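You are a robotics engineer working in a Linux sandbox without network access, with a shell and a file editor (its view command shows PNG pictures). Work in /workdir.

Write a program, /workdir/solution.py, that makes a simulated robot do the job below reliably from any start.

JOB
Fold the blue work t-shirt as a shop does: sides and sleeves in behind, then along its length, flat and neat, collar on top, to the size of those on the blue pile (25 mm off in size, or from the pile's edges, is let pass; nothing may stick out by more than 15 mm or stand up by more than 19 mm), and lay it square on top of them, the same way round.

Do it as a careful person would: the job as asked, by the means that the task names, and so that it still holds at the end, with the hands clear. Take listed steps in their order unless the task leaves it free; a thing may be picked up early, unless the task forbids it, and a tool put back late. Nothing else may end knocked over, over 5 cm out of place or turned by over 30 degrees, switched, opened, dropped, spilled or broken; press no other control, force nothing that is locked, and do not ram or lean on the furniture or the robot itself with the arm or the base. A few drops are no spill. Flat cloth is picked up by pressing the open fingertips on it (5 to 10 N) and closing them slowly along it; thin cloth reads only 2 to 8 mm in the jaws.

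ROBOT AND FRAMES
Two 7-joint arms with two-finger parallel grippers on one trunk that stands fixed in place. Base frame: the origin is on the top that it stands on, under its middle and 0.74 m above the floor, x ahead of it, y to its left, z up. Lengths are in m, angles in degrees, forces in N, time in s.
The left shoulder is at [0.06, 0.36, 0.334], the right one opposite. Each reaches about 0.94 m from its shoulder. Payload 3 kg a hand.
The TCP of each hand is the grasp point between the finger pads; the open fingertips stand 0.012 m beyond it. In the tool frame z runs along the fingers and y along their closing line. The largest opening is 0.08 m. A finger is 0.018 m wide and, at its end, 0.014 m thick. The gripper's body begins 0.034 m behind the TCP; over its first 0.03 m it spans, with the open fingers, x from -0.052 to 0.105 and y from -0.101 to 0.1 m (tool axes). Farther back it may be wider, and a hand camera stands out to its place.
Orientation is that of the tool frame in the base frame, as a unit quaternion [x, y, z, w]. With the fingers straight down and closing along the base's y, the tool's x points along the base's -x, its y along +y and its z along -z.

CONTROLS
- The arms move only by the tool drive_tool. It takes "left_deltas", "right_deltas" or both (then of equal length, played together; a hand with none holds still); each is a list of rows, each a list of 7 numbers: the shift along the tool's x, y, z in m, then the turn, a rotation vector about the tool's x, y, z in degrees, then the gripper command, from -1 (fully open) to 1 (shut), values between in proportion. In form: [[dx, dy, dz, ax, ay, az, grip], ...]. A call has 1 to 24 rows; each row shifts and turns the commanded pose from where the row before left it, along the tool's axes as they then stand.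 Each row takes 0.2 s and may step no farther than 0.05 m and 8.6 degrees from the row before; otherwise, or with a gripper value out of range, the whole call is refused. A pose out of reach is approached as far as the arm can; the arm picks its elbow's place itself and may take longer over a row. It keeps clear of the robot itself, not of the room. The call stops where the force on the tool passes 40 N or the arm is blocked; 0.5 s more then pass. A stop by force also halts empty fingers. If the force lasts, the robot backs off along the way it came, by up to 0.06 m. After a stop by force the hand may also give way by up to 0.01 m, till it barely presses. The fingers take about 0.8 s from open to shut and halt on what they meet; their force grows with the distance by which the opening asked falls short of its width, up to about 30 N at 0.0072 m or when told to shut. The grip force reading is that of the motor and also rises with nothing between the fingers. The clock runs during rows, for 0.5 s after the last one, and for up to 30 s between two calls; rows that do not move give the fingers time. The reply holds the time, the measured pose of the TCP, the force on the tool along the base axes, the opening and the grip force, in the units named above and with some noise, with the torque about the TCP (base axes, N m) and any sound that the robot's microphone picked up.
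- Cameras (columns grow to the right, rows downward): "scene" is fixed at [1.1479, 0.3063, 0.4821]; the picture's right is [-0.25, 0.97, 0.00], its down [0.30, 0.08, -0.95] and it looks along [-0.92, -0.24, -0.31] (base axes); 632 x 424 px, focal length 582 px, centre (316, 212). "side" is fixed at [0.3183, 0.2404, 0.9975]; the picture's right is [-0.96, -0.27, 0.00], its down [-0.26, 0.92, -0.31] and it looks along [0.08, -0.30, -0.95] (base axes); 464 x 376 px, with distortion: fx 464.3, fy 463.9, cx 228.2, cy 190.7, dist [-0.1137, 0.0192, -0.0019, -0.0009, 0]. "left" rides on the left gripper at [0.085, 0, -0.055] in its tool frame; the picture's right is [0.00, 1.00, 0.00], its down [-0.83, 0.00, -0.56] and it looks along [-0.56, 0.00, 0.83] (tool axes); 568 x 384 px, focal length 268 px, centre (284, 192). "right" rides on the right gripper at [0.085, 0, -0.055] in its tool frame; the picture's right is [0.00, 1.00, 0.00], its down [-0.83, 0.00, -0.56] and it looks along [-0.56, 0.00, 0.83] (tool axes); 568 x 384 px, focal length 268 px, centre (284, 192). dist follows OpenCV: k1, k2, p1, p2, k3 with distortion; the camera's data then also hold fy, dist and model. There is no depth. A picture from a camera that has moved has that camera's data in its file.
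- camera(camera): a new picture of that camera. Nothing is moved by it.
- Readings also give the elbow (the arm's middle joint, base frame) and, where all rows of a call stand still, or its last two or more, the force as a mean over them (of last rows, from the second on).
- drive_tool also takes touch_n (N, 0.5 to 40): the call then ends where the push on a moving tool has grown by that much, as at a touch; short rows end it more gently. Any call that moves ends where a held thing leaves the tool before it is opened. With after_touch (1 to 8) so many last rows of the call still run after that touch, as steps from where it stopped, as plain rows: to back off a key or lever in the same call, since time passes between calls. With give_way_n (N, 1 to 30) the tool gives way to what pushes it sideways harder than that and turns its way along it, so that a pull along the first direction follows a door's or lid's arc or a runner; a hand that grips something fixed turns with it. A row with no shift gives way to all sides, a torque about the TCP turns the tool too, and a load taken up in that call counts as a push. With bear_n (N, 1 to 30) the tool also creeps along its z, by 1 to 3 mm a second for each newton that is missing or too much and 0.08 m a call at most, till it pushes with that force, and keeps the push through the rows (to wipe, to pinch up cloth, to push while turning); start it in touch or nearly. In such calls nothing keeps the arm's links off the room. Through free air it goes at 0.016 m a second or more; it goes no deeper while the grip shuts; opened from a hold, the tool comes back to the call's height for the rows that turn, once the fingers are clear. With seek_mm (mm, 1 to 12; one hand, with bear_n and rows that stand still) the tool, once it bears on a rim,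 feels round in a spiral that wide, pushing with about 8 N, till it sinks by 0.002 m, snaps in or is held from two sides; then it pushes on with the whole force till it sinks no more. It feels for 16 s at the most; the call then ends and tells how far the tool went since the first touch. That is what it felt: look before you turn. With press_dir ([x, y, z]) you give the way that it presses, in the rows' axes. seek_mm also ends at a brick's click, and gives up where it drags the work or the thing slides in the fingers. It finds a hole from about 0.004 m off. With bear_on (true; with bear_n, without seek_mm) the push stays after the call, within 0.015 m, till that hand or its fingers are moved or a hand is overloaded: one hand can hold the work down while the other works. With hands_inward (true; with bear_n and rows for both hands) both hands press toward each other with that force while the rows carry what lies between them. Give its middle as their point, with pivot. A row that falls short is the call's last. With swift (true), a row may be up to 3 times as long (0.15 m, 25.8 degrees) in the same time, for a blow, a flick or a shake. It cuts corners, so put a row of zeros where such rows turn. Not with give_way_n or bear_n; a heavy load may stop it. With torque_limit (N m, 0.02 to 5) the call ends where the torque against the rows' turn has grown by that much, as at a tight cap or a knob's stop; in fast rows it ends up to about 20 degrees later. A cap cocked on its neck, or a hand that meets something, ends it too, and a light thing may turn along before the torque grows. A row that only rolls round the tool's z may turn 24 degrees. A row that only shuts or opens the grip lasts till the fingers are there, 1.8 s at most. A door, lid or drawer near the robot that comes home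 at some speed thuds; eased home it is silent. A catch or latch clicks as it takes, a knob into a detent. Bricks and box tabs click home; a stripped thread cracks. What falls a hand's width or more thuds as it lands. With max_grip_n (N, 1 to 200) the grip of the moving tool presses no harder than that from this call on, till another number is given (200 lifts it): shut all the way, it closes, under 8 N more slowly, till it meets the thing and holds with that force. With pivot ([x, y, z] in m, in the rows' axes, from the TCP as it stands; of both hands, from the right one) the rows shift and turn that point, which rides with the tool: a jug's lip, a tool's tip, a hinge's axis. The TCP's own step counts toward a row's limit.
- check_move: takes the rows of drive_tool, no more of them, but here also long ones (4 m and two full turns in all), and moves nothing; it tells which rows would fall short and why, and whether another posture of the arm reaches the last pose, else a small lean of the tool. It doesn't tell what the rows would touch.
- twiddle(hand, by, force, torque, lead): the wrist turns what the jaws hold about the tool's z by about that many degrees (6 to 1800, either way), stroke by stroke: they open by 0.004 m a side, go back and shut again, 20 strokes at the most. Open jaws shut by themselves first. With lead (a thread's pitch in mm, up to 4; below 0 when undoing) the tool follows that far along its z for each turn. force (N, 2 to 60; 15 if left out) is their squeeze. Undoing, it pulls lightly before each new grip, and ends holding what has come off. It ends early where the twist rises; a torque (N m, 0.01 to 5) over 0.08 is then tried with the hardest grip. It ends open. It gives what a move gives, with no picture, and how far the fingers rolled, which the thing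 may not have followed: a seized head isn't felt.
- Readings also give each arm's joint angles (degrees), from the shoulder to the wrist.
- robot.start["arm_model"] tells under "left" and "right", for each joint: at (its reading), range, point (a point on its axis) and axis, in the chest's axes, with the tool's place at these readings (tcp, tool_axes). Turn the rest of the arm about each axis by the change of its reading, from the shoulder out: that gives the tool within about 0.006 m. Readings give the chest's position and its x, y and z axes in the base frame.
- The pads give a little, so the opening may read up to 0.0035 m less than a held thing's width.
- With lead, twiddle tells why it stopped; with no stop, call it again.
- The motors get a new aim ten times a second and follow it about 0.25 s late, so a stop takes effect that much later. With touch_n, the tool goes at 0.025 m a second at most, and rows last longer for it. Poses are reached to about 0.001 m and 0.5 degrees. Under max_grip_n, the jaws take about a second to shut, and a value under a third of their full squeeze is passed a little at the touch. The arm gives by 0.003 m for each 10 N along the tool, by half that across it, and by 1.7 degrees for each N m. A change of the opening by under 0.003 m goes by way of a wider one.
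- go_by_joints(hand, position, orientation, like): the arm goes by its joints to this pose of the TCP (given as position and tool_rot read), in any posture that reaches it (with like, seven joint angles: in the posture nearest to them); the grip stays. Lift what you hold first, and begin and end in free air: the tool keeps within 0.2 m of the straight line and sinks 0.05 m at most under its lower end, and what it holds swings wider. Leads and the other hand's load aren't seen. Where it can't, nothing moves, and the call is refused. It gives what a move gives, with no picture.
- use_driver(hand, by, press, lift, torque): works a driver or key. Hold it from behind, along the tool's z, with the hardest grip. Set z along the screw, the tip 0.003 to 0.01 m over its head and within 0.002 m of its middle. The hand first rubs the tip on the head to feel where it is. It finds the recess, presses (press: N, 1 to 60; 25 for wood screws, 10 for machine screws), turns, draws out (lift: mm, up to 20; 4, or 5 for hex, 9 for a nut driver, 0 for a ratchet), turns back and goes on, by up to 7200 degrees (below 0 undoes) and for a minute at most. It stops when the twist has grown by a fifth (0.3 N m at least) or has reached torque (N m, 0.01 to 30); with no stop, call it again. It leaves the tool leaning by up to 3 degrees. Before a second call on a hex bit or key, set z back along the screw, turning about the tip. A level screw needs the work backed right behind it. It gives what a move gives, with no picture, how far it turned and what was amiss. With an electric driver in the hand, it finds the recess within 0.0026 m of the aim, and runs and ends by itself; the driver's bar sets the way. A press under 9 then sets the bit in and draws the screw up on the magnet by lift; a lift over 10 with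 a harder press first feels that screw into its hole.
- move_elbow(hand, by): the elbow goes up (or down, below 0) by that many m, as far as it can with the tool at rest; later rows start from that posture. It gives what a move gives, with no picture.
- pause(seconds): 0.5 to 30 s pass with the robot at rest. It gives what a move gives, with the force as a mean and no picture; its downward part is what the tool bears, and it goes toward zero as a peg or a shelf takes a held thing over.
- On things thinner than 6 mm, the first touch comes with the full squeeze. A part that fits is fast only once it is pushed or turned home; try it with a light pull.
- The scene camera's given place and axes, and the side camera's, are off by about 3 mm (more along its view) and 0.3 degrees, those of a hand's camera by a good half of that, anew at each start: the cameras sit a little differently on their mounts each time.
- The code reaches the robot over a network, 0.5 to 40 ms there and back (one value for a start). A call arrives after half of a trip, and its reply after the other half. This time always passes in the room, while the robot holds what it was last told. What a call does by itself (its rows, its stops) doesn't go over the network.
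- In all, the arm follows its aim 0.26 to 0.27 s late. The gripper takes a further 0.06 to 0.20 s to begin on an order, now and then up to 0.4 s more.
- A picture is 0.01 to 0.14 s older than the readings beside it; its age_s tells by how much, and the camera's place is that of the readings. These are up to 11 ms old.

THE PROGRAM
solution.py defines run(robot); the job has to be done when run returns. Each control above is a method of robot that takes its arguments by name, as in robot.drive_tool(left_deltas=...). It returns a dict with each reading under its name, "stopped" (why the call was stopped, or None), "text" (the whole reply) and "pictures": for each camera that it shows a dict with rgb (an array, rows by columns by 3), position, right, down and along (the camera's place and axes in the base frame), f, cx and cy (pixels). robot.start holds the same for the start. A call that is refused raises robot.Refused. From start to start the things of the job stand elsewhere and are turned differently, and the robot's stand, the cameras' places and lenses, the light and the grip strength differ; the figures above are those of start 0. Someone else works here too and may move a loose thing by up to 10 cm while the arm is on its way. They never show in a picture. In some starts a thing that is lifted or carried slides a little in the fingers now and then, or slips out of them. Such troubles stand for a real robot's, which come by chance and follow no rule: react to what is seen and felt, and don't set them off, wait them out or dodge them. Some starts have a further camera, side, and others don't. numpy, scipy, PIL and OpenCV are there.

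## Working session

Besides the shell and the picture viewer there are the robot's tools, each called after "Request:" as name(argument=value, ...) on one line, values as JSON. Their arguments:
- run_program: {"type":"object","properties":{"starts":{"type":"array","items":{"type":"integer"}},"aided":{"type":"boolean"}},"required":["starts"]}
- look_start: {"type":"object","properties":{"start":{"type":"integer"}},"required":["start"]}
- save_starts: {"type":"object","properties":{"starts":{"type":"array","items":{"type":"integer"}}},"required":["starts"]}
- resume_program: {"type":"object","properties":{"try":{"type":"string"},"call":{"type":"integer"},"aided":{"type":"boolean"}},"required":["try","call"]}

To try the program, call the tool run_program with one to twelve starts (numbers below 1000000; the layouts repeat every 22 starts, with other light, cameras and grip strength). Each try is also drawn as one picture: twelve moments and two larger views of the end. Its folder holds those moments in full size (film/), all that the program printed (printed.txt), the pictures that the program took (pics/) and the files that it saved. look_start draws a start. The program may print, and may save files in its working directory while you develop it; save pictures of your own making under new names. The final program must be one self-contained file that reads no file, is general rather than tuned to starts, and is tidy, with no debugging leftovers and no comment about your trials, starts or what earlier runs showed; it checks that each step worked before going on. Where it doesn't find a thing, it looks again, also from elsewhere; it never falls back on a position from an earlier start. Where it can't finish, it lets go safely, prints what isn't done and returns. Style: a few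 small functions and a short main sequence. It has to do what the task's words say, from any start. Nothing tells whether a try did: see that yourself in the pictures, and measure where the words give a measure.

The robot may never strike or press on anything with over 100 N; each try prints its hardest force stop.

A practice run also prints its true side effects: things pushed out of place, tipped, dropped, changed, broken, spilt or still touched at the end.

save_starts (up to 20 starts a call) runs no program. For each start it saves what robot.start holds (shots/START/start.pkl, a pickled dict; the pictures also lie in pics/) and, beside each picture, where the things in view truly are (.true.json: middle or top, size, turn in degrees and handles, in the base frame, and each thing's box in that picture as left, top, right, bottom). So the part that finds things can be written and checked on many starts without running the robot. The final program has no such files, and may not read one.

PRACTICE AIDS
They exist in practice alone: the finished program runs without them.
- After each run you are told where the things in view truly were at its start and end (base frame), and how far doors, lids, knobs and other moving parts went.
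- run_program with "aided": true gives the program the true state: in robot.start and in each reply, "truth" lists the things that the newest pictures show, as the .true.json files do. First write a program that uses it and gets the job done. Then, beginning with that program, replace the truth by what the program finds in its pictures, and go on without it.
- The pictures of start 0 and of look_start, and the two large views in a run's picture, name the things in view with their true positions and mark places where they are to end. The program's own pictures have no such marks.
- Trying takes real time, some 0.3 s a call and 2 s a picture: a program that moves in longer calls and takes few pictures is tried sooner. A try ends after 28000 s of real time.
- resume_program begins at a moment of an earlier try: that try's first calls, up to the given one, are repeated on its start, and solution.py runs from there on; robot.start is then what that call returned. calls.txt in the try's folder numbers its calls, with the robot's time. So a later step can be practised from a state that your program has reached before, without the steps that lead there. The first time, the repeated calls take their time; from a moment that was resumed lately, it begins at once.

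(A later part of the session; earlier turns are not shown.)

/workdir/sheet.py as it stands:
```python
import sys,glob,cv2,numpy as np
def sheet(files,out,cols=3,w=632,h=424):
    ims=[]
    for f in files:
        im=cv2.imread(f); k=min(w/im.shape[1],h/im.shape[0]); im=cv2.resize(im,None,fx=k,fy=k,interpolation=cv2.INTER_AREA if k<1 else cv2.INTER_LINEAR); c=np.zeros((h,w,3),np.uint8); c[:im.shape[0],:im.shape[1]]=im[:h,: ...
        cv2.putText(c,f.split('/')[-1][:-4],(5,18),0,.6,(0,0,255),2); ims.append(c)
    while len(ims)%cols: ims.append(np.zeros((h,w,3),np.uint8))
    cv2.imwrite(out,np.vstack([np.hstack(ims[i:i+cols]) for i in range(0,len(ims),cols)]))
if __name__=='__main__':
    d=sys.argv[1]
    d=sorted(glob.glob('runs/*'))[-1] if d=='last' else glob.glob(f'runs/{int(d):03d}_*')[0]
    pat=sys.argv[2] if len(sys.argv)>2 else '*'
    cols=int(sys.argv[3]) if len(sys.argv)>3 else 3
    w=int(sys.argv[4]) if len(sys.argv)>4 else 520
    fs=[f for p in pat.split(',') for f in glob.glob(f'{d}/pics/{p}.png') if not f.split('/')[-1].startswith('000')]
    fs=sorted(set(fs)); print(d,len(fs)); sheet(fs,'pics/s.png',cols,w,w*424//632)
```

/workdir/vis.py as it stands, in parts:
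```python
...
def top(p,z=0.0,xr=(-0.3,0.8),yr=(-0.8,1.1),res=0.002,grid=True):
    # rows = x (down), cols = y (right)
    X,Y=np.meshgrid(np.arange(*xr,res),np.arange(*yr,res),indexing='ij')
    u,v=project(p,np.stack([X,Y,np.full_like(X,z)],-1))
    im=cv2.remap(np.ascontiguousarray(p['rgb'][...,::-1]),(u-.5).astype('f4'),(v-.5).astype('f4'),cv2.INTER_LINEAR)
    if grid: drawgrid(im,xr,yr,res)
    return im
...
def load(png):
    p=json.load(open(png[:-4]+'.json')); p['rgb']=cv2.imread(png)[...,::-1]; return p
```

View /workdir/pics/s.png

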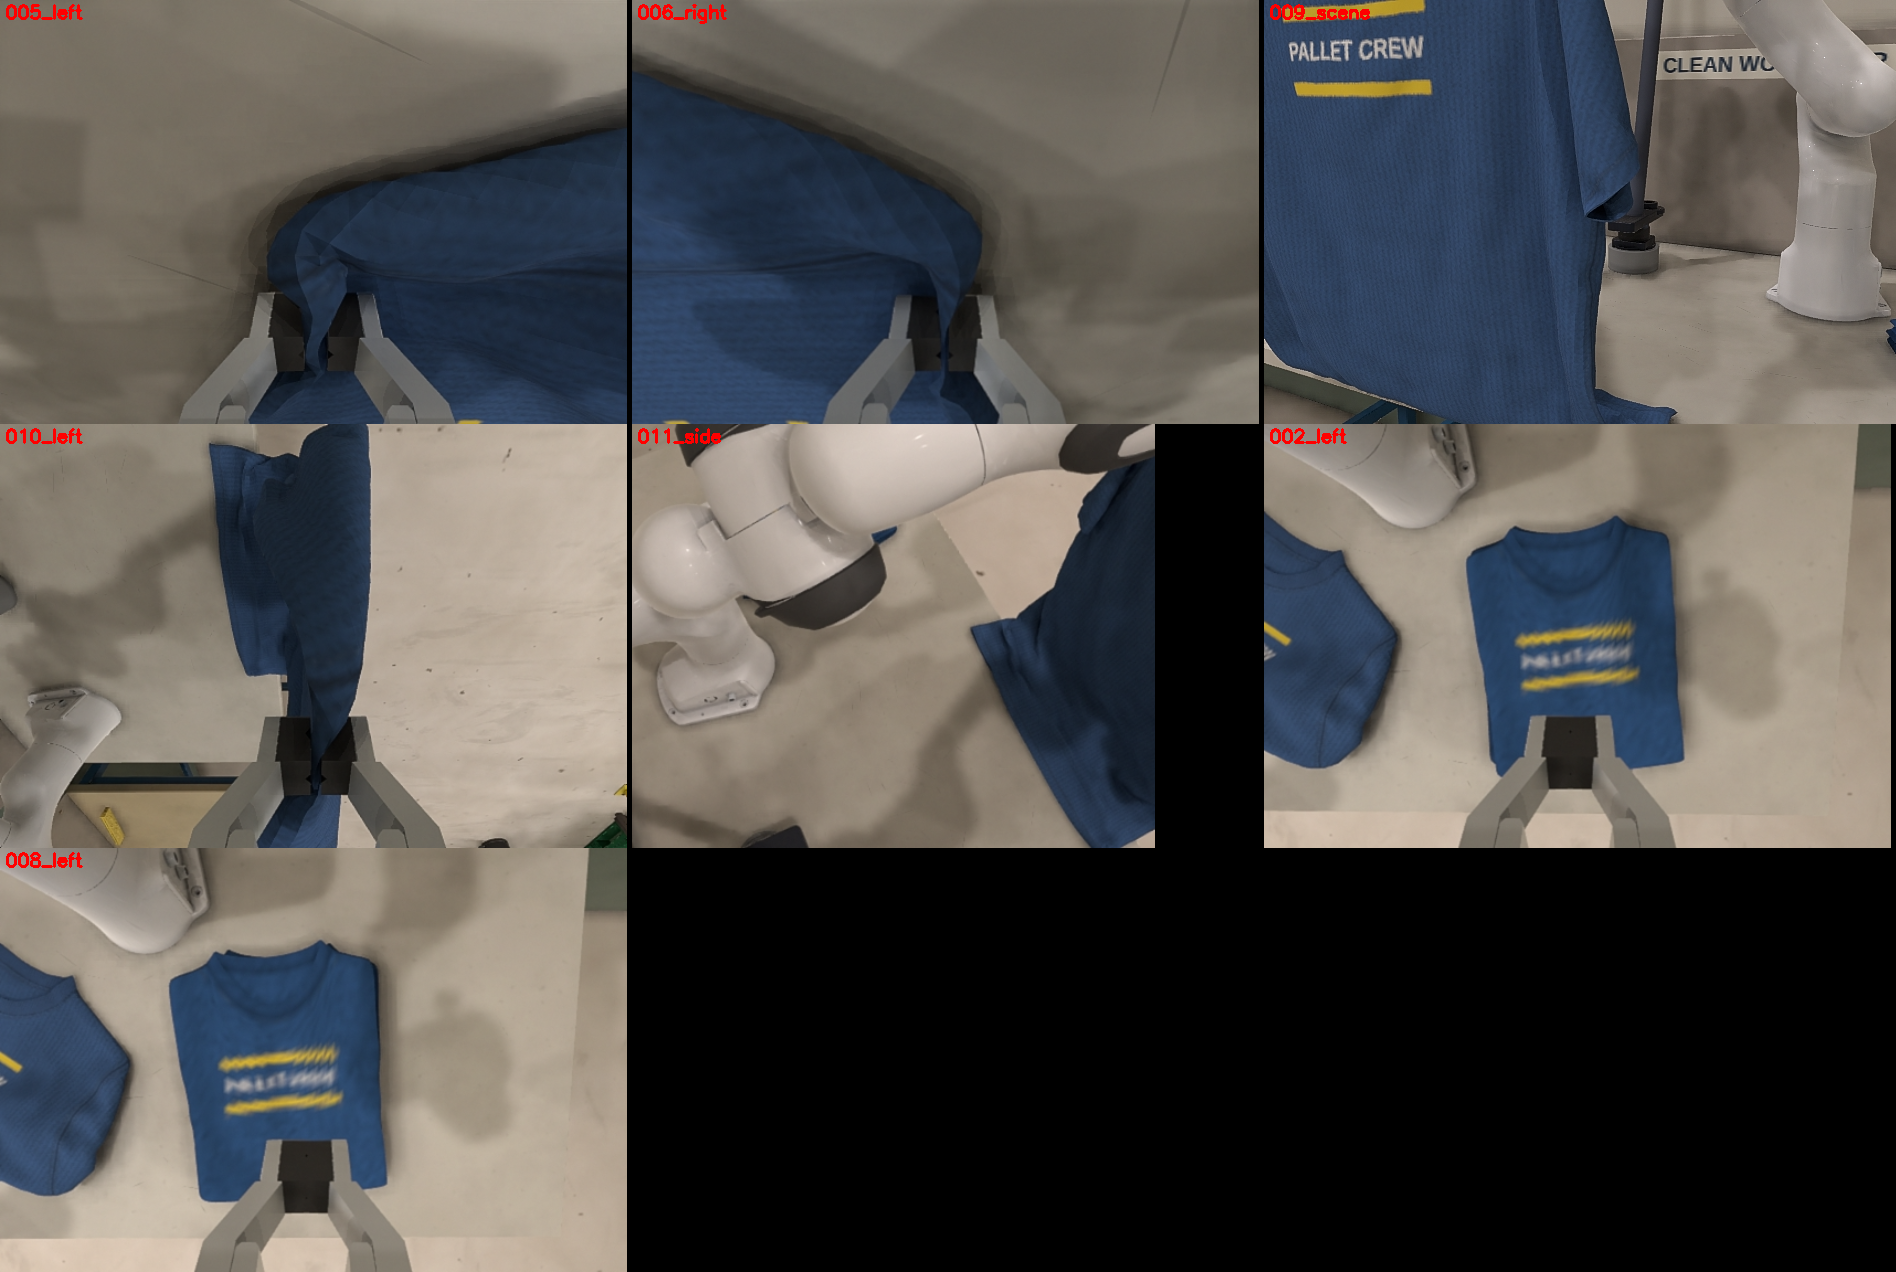

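View /workdir/runs/006_start17/film.png

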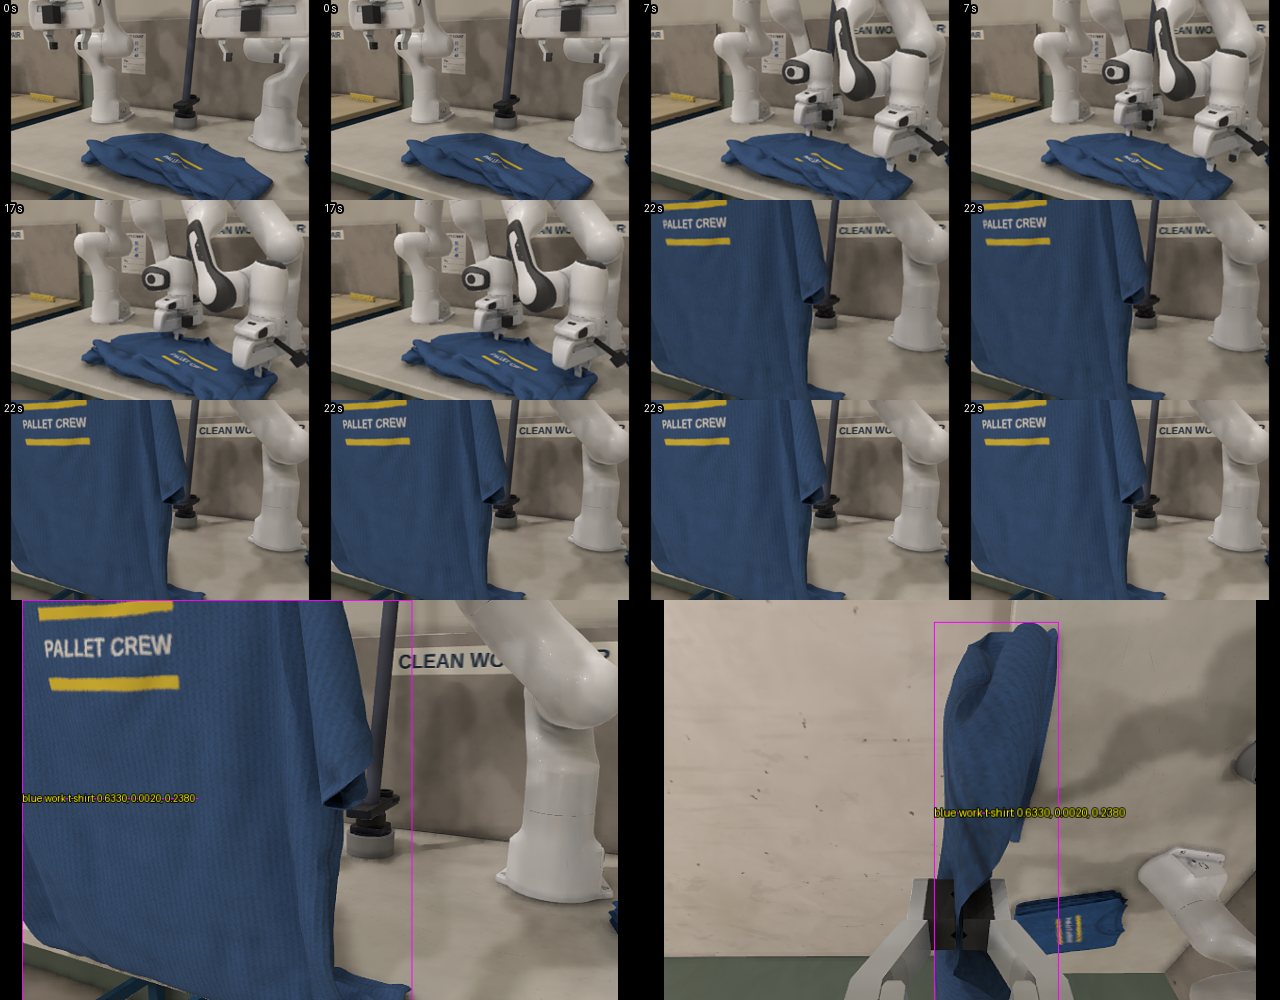

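```bash
cd /workdir; cat > lib.py <<'E'
import time, pickle
import numpy as np, cv2
from scipy.spatial.transform import Rotation as Rot, Slerp
HANDS=('left','right')
DOWN=Rot.from_quat([0,1,0,0])
def ori(yaw=0,pitch=0,roll=0):
    return Rot.from_euler('z',yaw,degrees=True)*DOWN*Rot.from_euler('y',pitch,degrees=True)*Rot.from_euler('x',roll,degrees=True)
def G(w): return float(np.clip(1-w/0.04,-1,1))
def vec(a): a=np.radians(a); return np.array([np.cos(a),np.sin(a)])
class Rig:
    def __init__(s,robot):
        s.robot=robot; s.r=robot.start; s.grip={h:(1 if s.r[h+'_width']<0.016 else G(s.r[h+'_width'])) for h in HANDS}; s.t0=time.time(); s.n=0; s.truth=s.r.get('truth')
    def pos(s,h): return np.array(s.r[h+'_position'])
    def rot(s,h): return Rot.from_quat(s.r[h+'_tool_rot'])
    def log(s,tag='',truth=False):
        r=s.r
        print(f"[{s.n} {time.time()-s.t0:.0f}s sim {r['time_s']:.1f}] {tag}")
        for h in HANDS: print('  ',h[0],np.round(r[h+'_position'],3).tolist(),'F',r.get(h+'_mean force',r[h+'_contact_force']),'w',r[h+'_width'],'q',np.round(r[h+'_joint angles']).astype(int).tolist())
        if truth and s.truth:
            for t in s.things(): print('    ',{k:v for k,v in t.items() if k not in('box','name','corners')})
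    def things(s,name='blue'):
        T=s.truth; T=T['things'] if isinstance(T,dict) else T
        return [t for t in T if name in t['name']]
    def notes(s,text):
        for l in text.split('\n'):
            if not l.startswith(('time_s','left_','right_','chest','stops so far')) and 'joints allow' not in l and 'as much as was asked' not in l: print('    !',s.n,l[:260])
    def drive(s,rows,**kw):
        s.r=s.robot.drive_tool(**{h+'_deltas':np.asarray(v).tolist() for h,v in rows.items()},**kw); s.n+=1
        s.notes(s.r['text'])
        for h,v in rows.items(): s.grip[h]=float(v[-1][6])
        return s.r
    def rows(s,p,R,path):
        out=[]
        for q,Q,g in path:
            out.append([*R.inv().apply(np.array(q)-p),*(R.inv()*Q).as_rotvec(degrees=True),g]); p,R=np.array(q),Q
        return out
    def follow(s,paths,**kw):
        n=len(next(iter(paths.values()))); k=int(np.ceil(n/24)); m=int(np.ceil(n/k))
        for a in range(0,n,m):
            s.drive({h:s.rows(*((s.pos(h),s.rot(h)) if a==0 else path[a-1][:2]),path[a:a+m]) for h,path in paths.items()},**kw)
            if s.r['stopped']: break
        return s.r
    def plan(s,goals,step=0.048,turn=8.3,hold=0):
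        goals={h:(g if isinstance(g,list) else [g]) for h,g in goals.items()}
        W={}
        for h,g in goals.items():
            W[h]=[(s.pos(h),s.rot(h),s.grip[h])]
            for w in g:
                w=tuple(w)+(None,)*(3-len(w)); a=W[h][-1]
                W[h].append((a[0] if w[0] is None else np.array(w[0],float),a[1] if w[1] is None else w[1],a[2] if w[2] is None else w[2]))
        m=max(len(w) for w in W.values())
        for h in W: W[h]+=[W[h][-1]]*(m-len(W[h]))
        st=step if isinstance(step,list) else [step]*(m-1)
        cum=np.cumsum([0]+[max(1e-3,*[max(np.linalg.norm(w[i+1][0]-w[i][0])/st[i],np.degrees((w[i][1].inv()*w[i+1][1]).magnitude())/turn) for w in W.values()]) for i in range(m-1)])
        inc=np.array([0.6]+[1]*max(0,int(np.ceil(cum[-1]-1.45)))+[0.6,0.25]); T=np.minimum(np.cumsum(inc)/inc.sum(),1)*cum[-1]
        paths={}
        for h,w in W.items():
            P=np.stack([np.interp(T,cum,[a[0][k] for a in w]) for k in range(3)],1); R=Slerp(cum,Rot.concatenate([a[1] for a in w]))(T)
            idx=np.clip(np.searchsorted(cum,T),1,m-1)
            paths[h]=[(P[i],R[i],w[idx[i]][2]) for i in range(len(T))]; paths[h][-1]=w[-1]; paths[h]+=[w[-1]]*hold
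        return paths
    def go(s,step=0.048,turn=8.3,hold=0,**goals):
        kw={k:goals.pop(k) for k in list(goals) if k not in HANDS}
        return s.follow(s.plan(goals,step,turn,hold),**kw)
    def check(s,tag,**goals):
        rows={h+'_deltas':s.rows(s.pos(h),s.rot(h),[(p,R,s.grip[h]) for p,R in g]) for h,g in goals.items()}
        try: print(tag,':',s.robot.check_move(**{k:np.array(v).tolist() for k,v in rows.items()})['text'][:600])
        except Exception as e: print(tag,'refused',e)
        s.n+=1
    def cam(s,*cs):
        for c in cs:
            try: r=s.robot.camera(camera=c)
            except s.robot.Refused: continue
            s.n+=1
            if 'truth' in r: s.truth=r['truth']
        return r['pictures'].get(c)
    def still(s,hands,grips,**kw):
        return s.drive({h:[[0,0,0,0,0,0,a] for a in grips] for h in hands},**kw)
E
cat > solution.py <<'E'
import sys; sys.path.insert(0,'/workdir')
from lib import *
def run(robot):
    g=Rig(robot)
    g.go(left=([0.42,0.62,0.42],ori(0,34)),right=([0.45,0.0,0.45],ori(0,34))); g.log('look'); g.cam('left','right')
    # timing of pinches on the bare bench
    g.go(right=[([0.42,-0.4,0.2],ori(0),G(0.04)),([0.42,-0.4,0.02],None)]); g.log('over')
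    for name,grips,kw in [('a',[0,0,1],dict(bear_n=6)),('b',[0,0,.3,.6,1],dict(bear_n=6)),('c',[1],dict(bear_n=6)),('d',[0,0,0,0,1],dict(bear_n=6))]:
        t=g.r['time_s']; g.still(['right'],grips,**kw); g.log(f'{name} {g.r["time_s"]-t:.1f}')
        t=g.r['time_s']; g.still(['right'],[0]); g.log(f'open {g.r["time_s"]-t:.1f}')
        g.go(right=([0.42,-0.4,0.02],None))
    t=g.r['time_s']; g.drive({'right':[[0.0006*(-1)**i,0,0,0,0,0,a] for i,a in enumerate([0,0,0,.25,.5,.75,1,1])]},bear_n=6); g.log(f'wiggle {g.r["time_s"]-t:.1f}')
    g.go(right=([0.42,-0.4,0.03],None,0))
    t=g.r['time_s']; g.drive({'right':[[0,0,0.004,0,0,0,0]]*6},touch_n=3); g.log(f'touch {g.r["time_s"]-t:.1f}')
    t=g.r['time_s']; g.still(['right'],[1],bear_n=6); g.log(f'shut {g.r["time_s"]-t:.1f}')
    g.go(right=([0.45,-0.33,0.35],ori(0,20),1),left=([0.45,0.33,0.35],ori(0,20),1)); g.log('line')
    for pitch in (20,40,60):
        g.check(f'near {pitch}',left=[([x,0.33,0.29],ori(0,pitch)) for x in (0.34,0.31,0.28,0.26,0.24,0.22,0.2,0.18)],right=[([x,-0.33,0.29],ori(0,pitch)) for x in (0.34,0.31,0.28,0.26,0.24,0.22,0.2,0.18)])
        g.check(f'low {pitch}',left=[([x,0.33,0.02],ori(0,pitch)) for x in (0.34,0.31,0.28,0.26,0.24,0.22,0.2,0.18)],right=[([x,-0.33,0.02],ori(0,pitch)) for x in (0.34,0.31,0.28,0.26,0.24,0.22,0.2,0.18)])
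    g.go(right=([0.24,-0.33,0.29],ori(0,45),1),left=([0.24,0.33,0.29],ori(0,45),1)); g.log('near'); g.cam('scene','left')
    g.go(right=([0.5,-0.17,0.6],ori(70),1),left=([0.6,0.13,0.6],ori(70),1)); g.log('hang')
    for c,z,a in [((0.45,-0.2),0.72,-45),((0.36,-0.2),0.68,-80),((0.36,-0.05),0.55,-90),((0.36,0.1),0.4,-90),((0.36,0.2),0.25,-90)]:
        u=vec(a+90)
        g.go(left=([*(c+0.155*u),z],ori(a+90)),right=([*(c-0.155*u),z],ori(a+90))); g.log(f'turn {c} {z} {a}'); g.cam('scene')
E
```

```text
(no output)
```

Request:
run_program(starts=[2], aided=true)

```text
start 2: the program ran to its end; ended at 43 s after 41 calls; force stops 0; side effects: none; picture: runs/007_start2/film.png
truly, at the start (base frame, m): blue work t-shirt middle [0.349, 0.15, 0.016], its own corners (two of the hem, then the upper outer ends) [[0.364, -0.114, 0.002], [0.367, 0.339, 0.002], [0.408, 0.335, 0.029], [0.237, -0.018, 0.001]], the middle of its top edge [0.166, 0.258, 0.002], 45% lying open; folded work t-shirt middle [0.201, 0.612, 0.029], turned 91.0 degrees; folded work t-shirt middle [0.184, 0.607, 0.009], turned 88.0 degrees
truly, at the end (base frame, m): blue work t-shirt middle [0.349, 0.15, 0.016], its own corners (two of the hem, then the upper outer ends) [[0.364, -0.114, 0.002], [0.367, 0.339, 0.002], [0.408, 0.335, 0.029], [0.237, -0.018, 0.001]], the middle of its top edge [0.166, 0.258, 0.002], 45% lying open
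rt: row 6, 7, 8 (row 6: the arm would meet the robot's body; short by 0.021 m and 0.0 degrees; no clear posture reaches the last pose from here)
near 40 : every row is in reach
low 40 : left hand would fall short: row 8 (row 8: the arm would meet the robot's body; short by 0.023 m and 0.0 degrees; no clear posture reaches the last pose from here; it does with the tool turned by [0.0, 15.0, 0.0] degrees about the base axes)
right hand would fall short: row 7, 8 (row 7: the arm would meet the robot's body; short by 0.004 m and 0.0 degrees; no clear posture reaches the last pose from here; it does with the tool turned by [0.0, 15.0, 0.0] degrees about the base axes)
near 60 : every row is in reach
low 60 : every row is in reach
[28 38s sim 31.6] near
   l [0.239, 0.329, 0.29] F [-0.8, -0.3, -0.4] w 0.0 q [-8, -33, 13, 156, 7, 101, -2]
   r [0.239, -0.329, 0.29] F [-0.9, 0.9, 0.4] w 0.0001 q [21, -33, -15, 156, 0, 101, 12]
[31 43s sim 34.7] hang
   l [0.601, 0.132, 0.598] F [0.5, 0.2, -0.9] w 0.0 q [-4, 15, 36, 61, -9, 106, 98]
   r [0.502, -0.172, 0.601] F [-0.5, -0.8, -0.3] w 0.0001 q [40, -10, -14, 89, -2, 100, -45]
    ! 32 left hand out of reach, approached as far as the arm can: row 2 (row 2: the arm is stretched; short by 0.012 m and 1.0 degrees)
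[32 45s sim 36.1] turn (0.45, -0.2) 0.72 -45
   l [0.592, 0.076, 0.628] F [-0.4, -0.1, 0.7] w 0.0 q [18, 34, 31, 25, -20, 124, 97]
   r [0.454, -0.211, 0.637] F [0.4, -0.5, -0.6] w 0.0001 q [38, -18, -13, 91, -4, 106, -38]
    ! 34 left hand out of reach, approached as far as the arm can: row 1 (row 1: the arm is stretched; short by 0.011 m and 2.0 degrees)
[34 47s sim 36.9] turn (0.36, -0.2) 0.68 -80
   l [0.587, 0.066, 0.627] F [-1.0, -0.3, 0.5] w 0.0 q [18, 32, 29, 27, -18, 123, 95]
   r [0.434, -0.212, 0.641] F [-0.1, -0.3, -0.3] w 0.0001 q [40, -21, -13, 93, -5, 107, -32]
[36 50s sim 39.2] turn (0.36, -0.05) 0.55 -90
   l [0.515, -0.049, 0.55] F [0.9, -0.7, -0.3] w 0.0 q [10, 17, 40, 68, -11, 99, 48]
   r [0.206, -0.051, 0.549] F [0.1, -0.8, 0.0] w 0.0001 q [34, -40, 19, 121, 12, 97, 51]
[38 52s sim 41.1] turn (0.36, 0.1) 0.4 -90
   l [0.517, 0.102, 0.403] F [0.0, 0.2, 0.1] w 0.0 q [-4, -8, 32, 116, 4, 71, 26]
   r [0.202, 0.1, 0.399] F [0.3, 0.4, -0.7] w 0.0001 q [32, -18, 37, 124, 11, 71, 63]
[40 55s sim 42.9] turn (0.36, 0.2) 0.25 -90
   l [0.513, 0.199, 0.248] F [-0.6, 0.1, -0.2] w 0.0 q [-7, -5, 26, 138, 3, 47, 17]
   r [0.206, 0.198, 0.249] F [0.7, 0.4, 0.0] w 0.0001 q [34, 14, 43, 118, -12, 53, 83]
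```

```bash
cd /workdir; python3 sheet.py last '*' 3; head -c 7000 runs/007*/printed.txt
```

```text
runs/007_start2 9
[1 2s sim 1.8] look
   l [0.421, 0.62, 0.421] F [-0.7, -0.5, 0.1] w 0.0799 q [-26, -2, -2, 106, -16, 106, -28]
   r [0.451, 0.0, 0.45] F [0.0, 0.5, 0.4] w 0.0797 q [31, 13, 4, 84, 19, 111, 38]
[4 7s sim 5.5] over
   l [0.42, 0.62, 0.42] F [0.7, 0.4, 1.6] w 0.0799 q [-26, -2, -2, 106, -16, 106, -28]
   r [0.419, -0.403, 0.022] F [-0.1, 0.5, 0.4] w 0.0398 q [4, 18, -5, 159, 22, 3, -23]
[5 10s sim 7.0] a 1.5
   l [0.42, 0.62, 0.42] F [-0.12, -0.15, -0.09] w 0.0799 q [-26, -2, -2, 106, -16, 106, -28]
   r [0.419, -0.403, 0.017] F [-0.01, -0.19, -0.18] w 0.0 q [3, 19, -4, 159, 22, 2, -23]
[6 11s sim 8.2] open 1.2
   l [0.42, 0.62, 0.42] F [-0.17, 0.26, -0.01] w 0.0799 q [-26, -2, -2, 106, -16, 106, -28]
   r [0.419, -0.403, 0.017] F [0.07, -0.42, -0.34] w 0.0403 q [3, 19, -4, 159, 22, 2, -23]
[8 13s sim 11.0] b 1.7
   l [0.42, 0.62, 0.42] F [-0.13, -0.02, -0.05] w 0.0799 q [-26, -2, -2, 106, -16, 106, -28]
   r [0.42, -0.4, 0.015] F [0.02, -0.03, 0.13] w 0.0001 q [3, 20, -4, 158, 23, 2, -23]
[9 15s sim 12.3] open 1.3
   l [0.42, 0.62, 0.42] F [-0.02, 0.12, 0.05] w 0.0799 q [-26, -2, -2, 106, -16, 106, -28]
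   r [0.42, -0.4, 0.015] F [0.11, -0.14, 0.01] w 0.0403 q [3, 20, -4, 158, 23, 2, -23]
[11 17s sim 14.6] c 1.1
   l [0.42, 0.62, 0.42] F [0.3, -0.6, 0.1] w 0.0799 q [-26, -2, -2, 106, -16, 106, -28]
   r [0.42, -0.4, 0.02] F [-0.5, -0.5, 0.1] w 0.0 q [4, 19, -5, 159, 22, 3, -23]
[12 18s sim 15.7] open 1.1
   l [0.42, 0.62, 0.42] F [-0.05, 0.22, -0.03] w 0.0799 q [-26, -2, -2, 106, -16, 106, -28]
   r [0.42, -0.4, 0.02] F [0.15, 0.02, 0.0] w 0.0401 q [4, 19, -5, 159, 22, 3, -23]
[14 21s sim 18.8] d 2.0
   l [0.42, 0.62, 0.42] F [-0.04, -0.06, 0.07] w 0.0799 q [-26, -2, -2, 106, -16, 106, -28]
   r [0.42, -0.4, 0.012] F [-0.09, 0.13, 1.03] w 0.0001 q [2, 20, -3, 158, 23, 2, -23]
[15 22s sim 19.9] open 1.1
   l [0.42, 0.62, 0.42] F [-0.07, -0.05, 0.27] w 0.0799 q [-26, -2, -2, 106, -16, 106, -28]
   r [0.42, -0.401, 0.012] F [-0.97, -2.19, 2.94] w 0.0397 q [2, 20, -2, 158, 23, 2, -24]
[17 25s sim 23.3] wiggle 2.3
   l [0.42, 0.62, 0.42] F [-0.3, -0.4, 0.3] w 0.0799 q [-26, -2, -2, 106, -16, 106, -28]
   r [0.419, -0.399, 0.012] F [-2.9, 3.0, 7.3] w 0.0 q [1, 20, -2, 158, 23, 1, -23]
[19 28s sim 26.1] touch 1.7
   l [0.42, 0.62, 0.42] F [0.6, 0.2, 0.7] w 0.0799 q [-26, -2, -2, 106, -16, 106, -28]
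   r [0.42, -0.4, 0.012] F [0.6, 0.3, 1.8] w 0.0398 q [1, 20, -2, 158, 23, 2, -24]
[20 29s sim 27.3] shut 1.2
   l [0.42, 0.62, 0.42] F [-0.1, -0.2, 0.0] w 0.0799 q [-26, -2, -2, 106, -16, 106, -28]
   r [0.42, -0.4, 0.012] F [0.3, 0.4, 0.1] w 0.0001 q [1, 20, -2, 158, 23, 2, -24]
[21 31s sim 29.6] line
   l [0.449, 0.329, 0.351] F [-1.0, -0.1, 0.2] w 0.0 q [-10, -16, 13, 130, 4, 86, 0]
   r [0.45, -0.33, 0.349] F [0.5, -0.6, -0.3] w 0.0001 q [24, -16, -18, 130, -3, 85, 7]
near 20 : left hand would fall short: row 8 (row 8: the arm would meet the robot's body; short by 0.013 m and 0.0 degrees; no clear posture reaches the last pose from here; it does with the tool turned by [-10.0, 11.0, 4.0] degrees about the base axes)
low 20 : left hand would fall short: row 6, 7, 8 (row 6: the arm would meet the robot's body; short by 0.019 m and 0.0 degrees; no clear posture reaches the last pose from here)
right hand would fall short: row 6, 7, 8 (row 6: the arm would meet the robot's body; short by 0.021 m and 0.0 degrees; no clear posture reaches the last pose from here)
near 40 : every row is in reach
low 40 : left hand would fall short: row 8 (row 8: the arm would meet the robot's body; short by 0.023 m and 0.0 degrees; no clear posture reaches the last pose from here; it does with the tool turned by [0.0, 15.0, 0.0] degrees about the base axes)
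right hand would fall short: row 7, 8 (row 7: the arm would meet the robot's body; short by 0.004 m and 0.0 degrees; no clear posture reaches the last pose from here; it does with the tool turned by [0.0, 15.0, 0.0] degrees about the base axes)
near 60 : every row is in reach
low 60 : every row is in reach
[28 38s sim 31.6] near
   l [0.239, 0.329, 0.29] F [-0.8, -0.3, -0.4] w 0.0 q [-8, -33, 13, 156, 7, 101, -2]
   r [0.239, -0.329, 0.29] F [-0.9, 0.9, 0.4] w 0.0001 q [21, -33, -15, 156, 0, 101, 12]
[31 43s sim 34.7] hang
   l [0.601, 0.132, 0.598] F [0.5, 0.2, -0.9] w 0.0 q [-4, 15, 36, 61, -9, 106, 98]
   r [0.502, -0.172, 0.601] F [-0.5, -0.8, -0.3] w 0.0001 q [40, -10, -14, 89, -2, 100, -45]
    ! 32 left hand out of reach, approached as far as the arm can: row 2 (row 2: the arm is stretched; short by 0.012 m and 1.0 degrees)
[32 45s sim 36.1] turn (0.45, -0.2) 0.72 -45
   l [0.592, 0.076, 0.628] F [-0.4, -0.1, 0.7] w 0.0 q [18, 34, 31, 25, -20, 124, 97]
   r [0.454, -0.211, 0.637] F [0.4, -0.5, -0.6] w 0.0001 q [38, -18, -13, 91, -4, 106, -38]
    ! 34 left hand out of reach, approached as far as the arm can: row 1 (row 1: the arm is stretched; short by 0.011 m and 2.0 degrees)
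[34 47s sim 36.9] turn (0.36, -0.2) 0.68 -80
   l [0.587, 0.066, 0.627] F [-1.0, -0.3, 0.5] w 0.0 q [18, 32, 29, 27, -18, 123, 95]
   r [0.434, -0.212, 0.641] F [-0.1, -0.3, -0.3] w 0.0001 q [40, -21, -13, 93, -5, 107, -32]
[36 50s sim 39.2] turn (0.36, -0.05) 0.55 -90
   l [0.515, -0.049, 0.55] F [0.9, -0.7, -0.3] w 0.0 q [10, 17, 40, 68, -11, 99, 48]
   r [0.206, -0.051, 0.549] F [0.1, -0.8, 0.0] w 0.0001 q [34, -40, 19, 121, 12, 97, 51]
[38 52s sim 41.1] turn (0.36, 0.1) 0.4 -90
   l [0.517, 0.102, 0.403] F [0.0, 0.2, 0.1] w 0.0 q [-4, -8, 32, 116, 4, 71, 26]
   r [0.202, 0.1, 0.399] F [0.3, 0.4, -0.7] w 0.0001 q [32, -18, 37, 124, 11, 71, 63]
[40 55s sim 42.9] turn (0.36, 0.2) 0.25 -90
   l [0.513, 0.199, 0.248] F [-0.6, 0.1, -0.2] w 0.0 q [-7, -5, 26, 138, 3, 47, 17]
   r [0.206, 0.198, 0.249] F [0.7, 0.4, 0.0] w 0.0001 q [34, 14, 43, 118, -12, 53, 83]
```

View /workdir/pics/s.png

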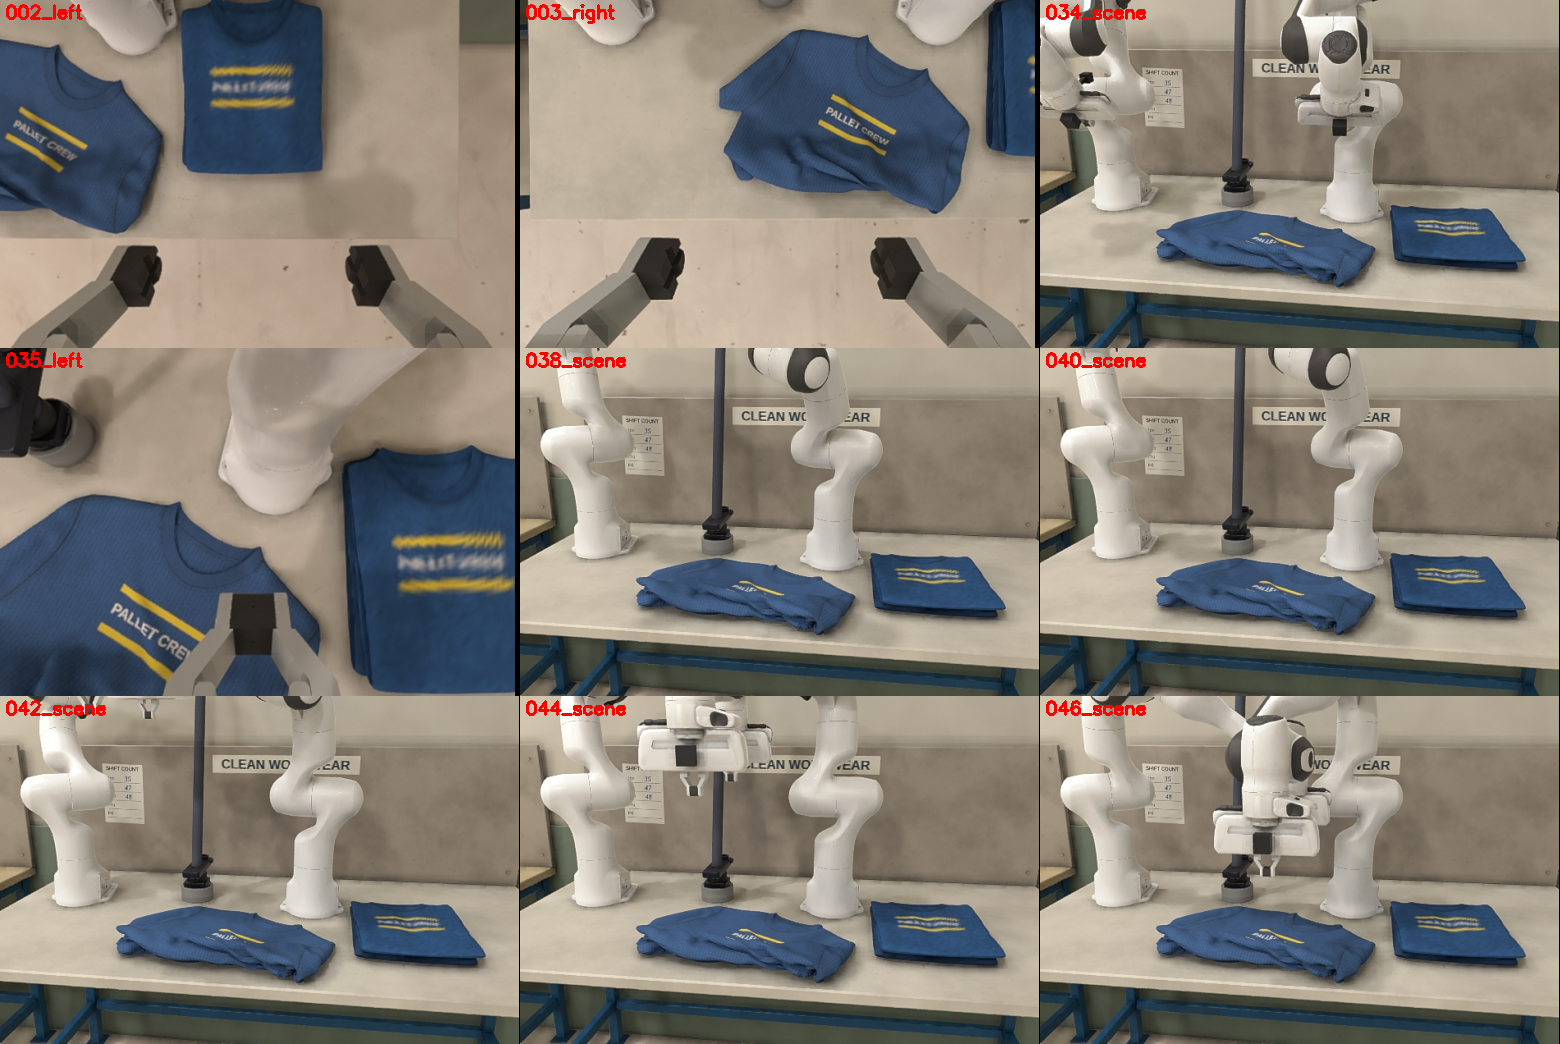

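```bash
cd /workdir; python3 -c "
from vis import *
a=top(load('runs/007_start2/pics/003_right.png'),0.004,(0.0,0.6),(-0.2,0.5),0.0008)
b=top(load('runs/007_start2/pics/002_left.png'),0.039,(0.0,0.6),(0.3,1.0),0.0008)
cv2.imwrite('pics/t.png',np.hstack([a,b]))
for f in ['runs/007_start2/pics/003_right.png','runs/007_start2/pics/002_left.png']:
    im=cv2.imread(f)[...,::-1]; print(im[150,300],im[100,330],im[100,100],im[30,100],im[300,280],im[150,270])
"
```

```text
[39 55 78] [48 66 92] [193 179 158] [198 188 174] [199 181 160] [42 58 80]
[42 68 99] [36 58 84] [53 70 97] [130 116 101] [183 162 141] [39 62 91]
```

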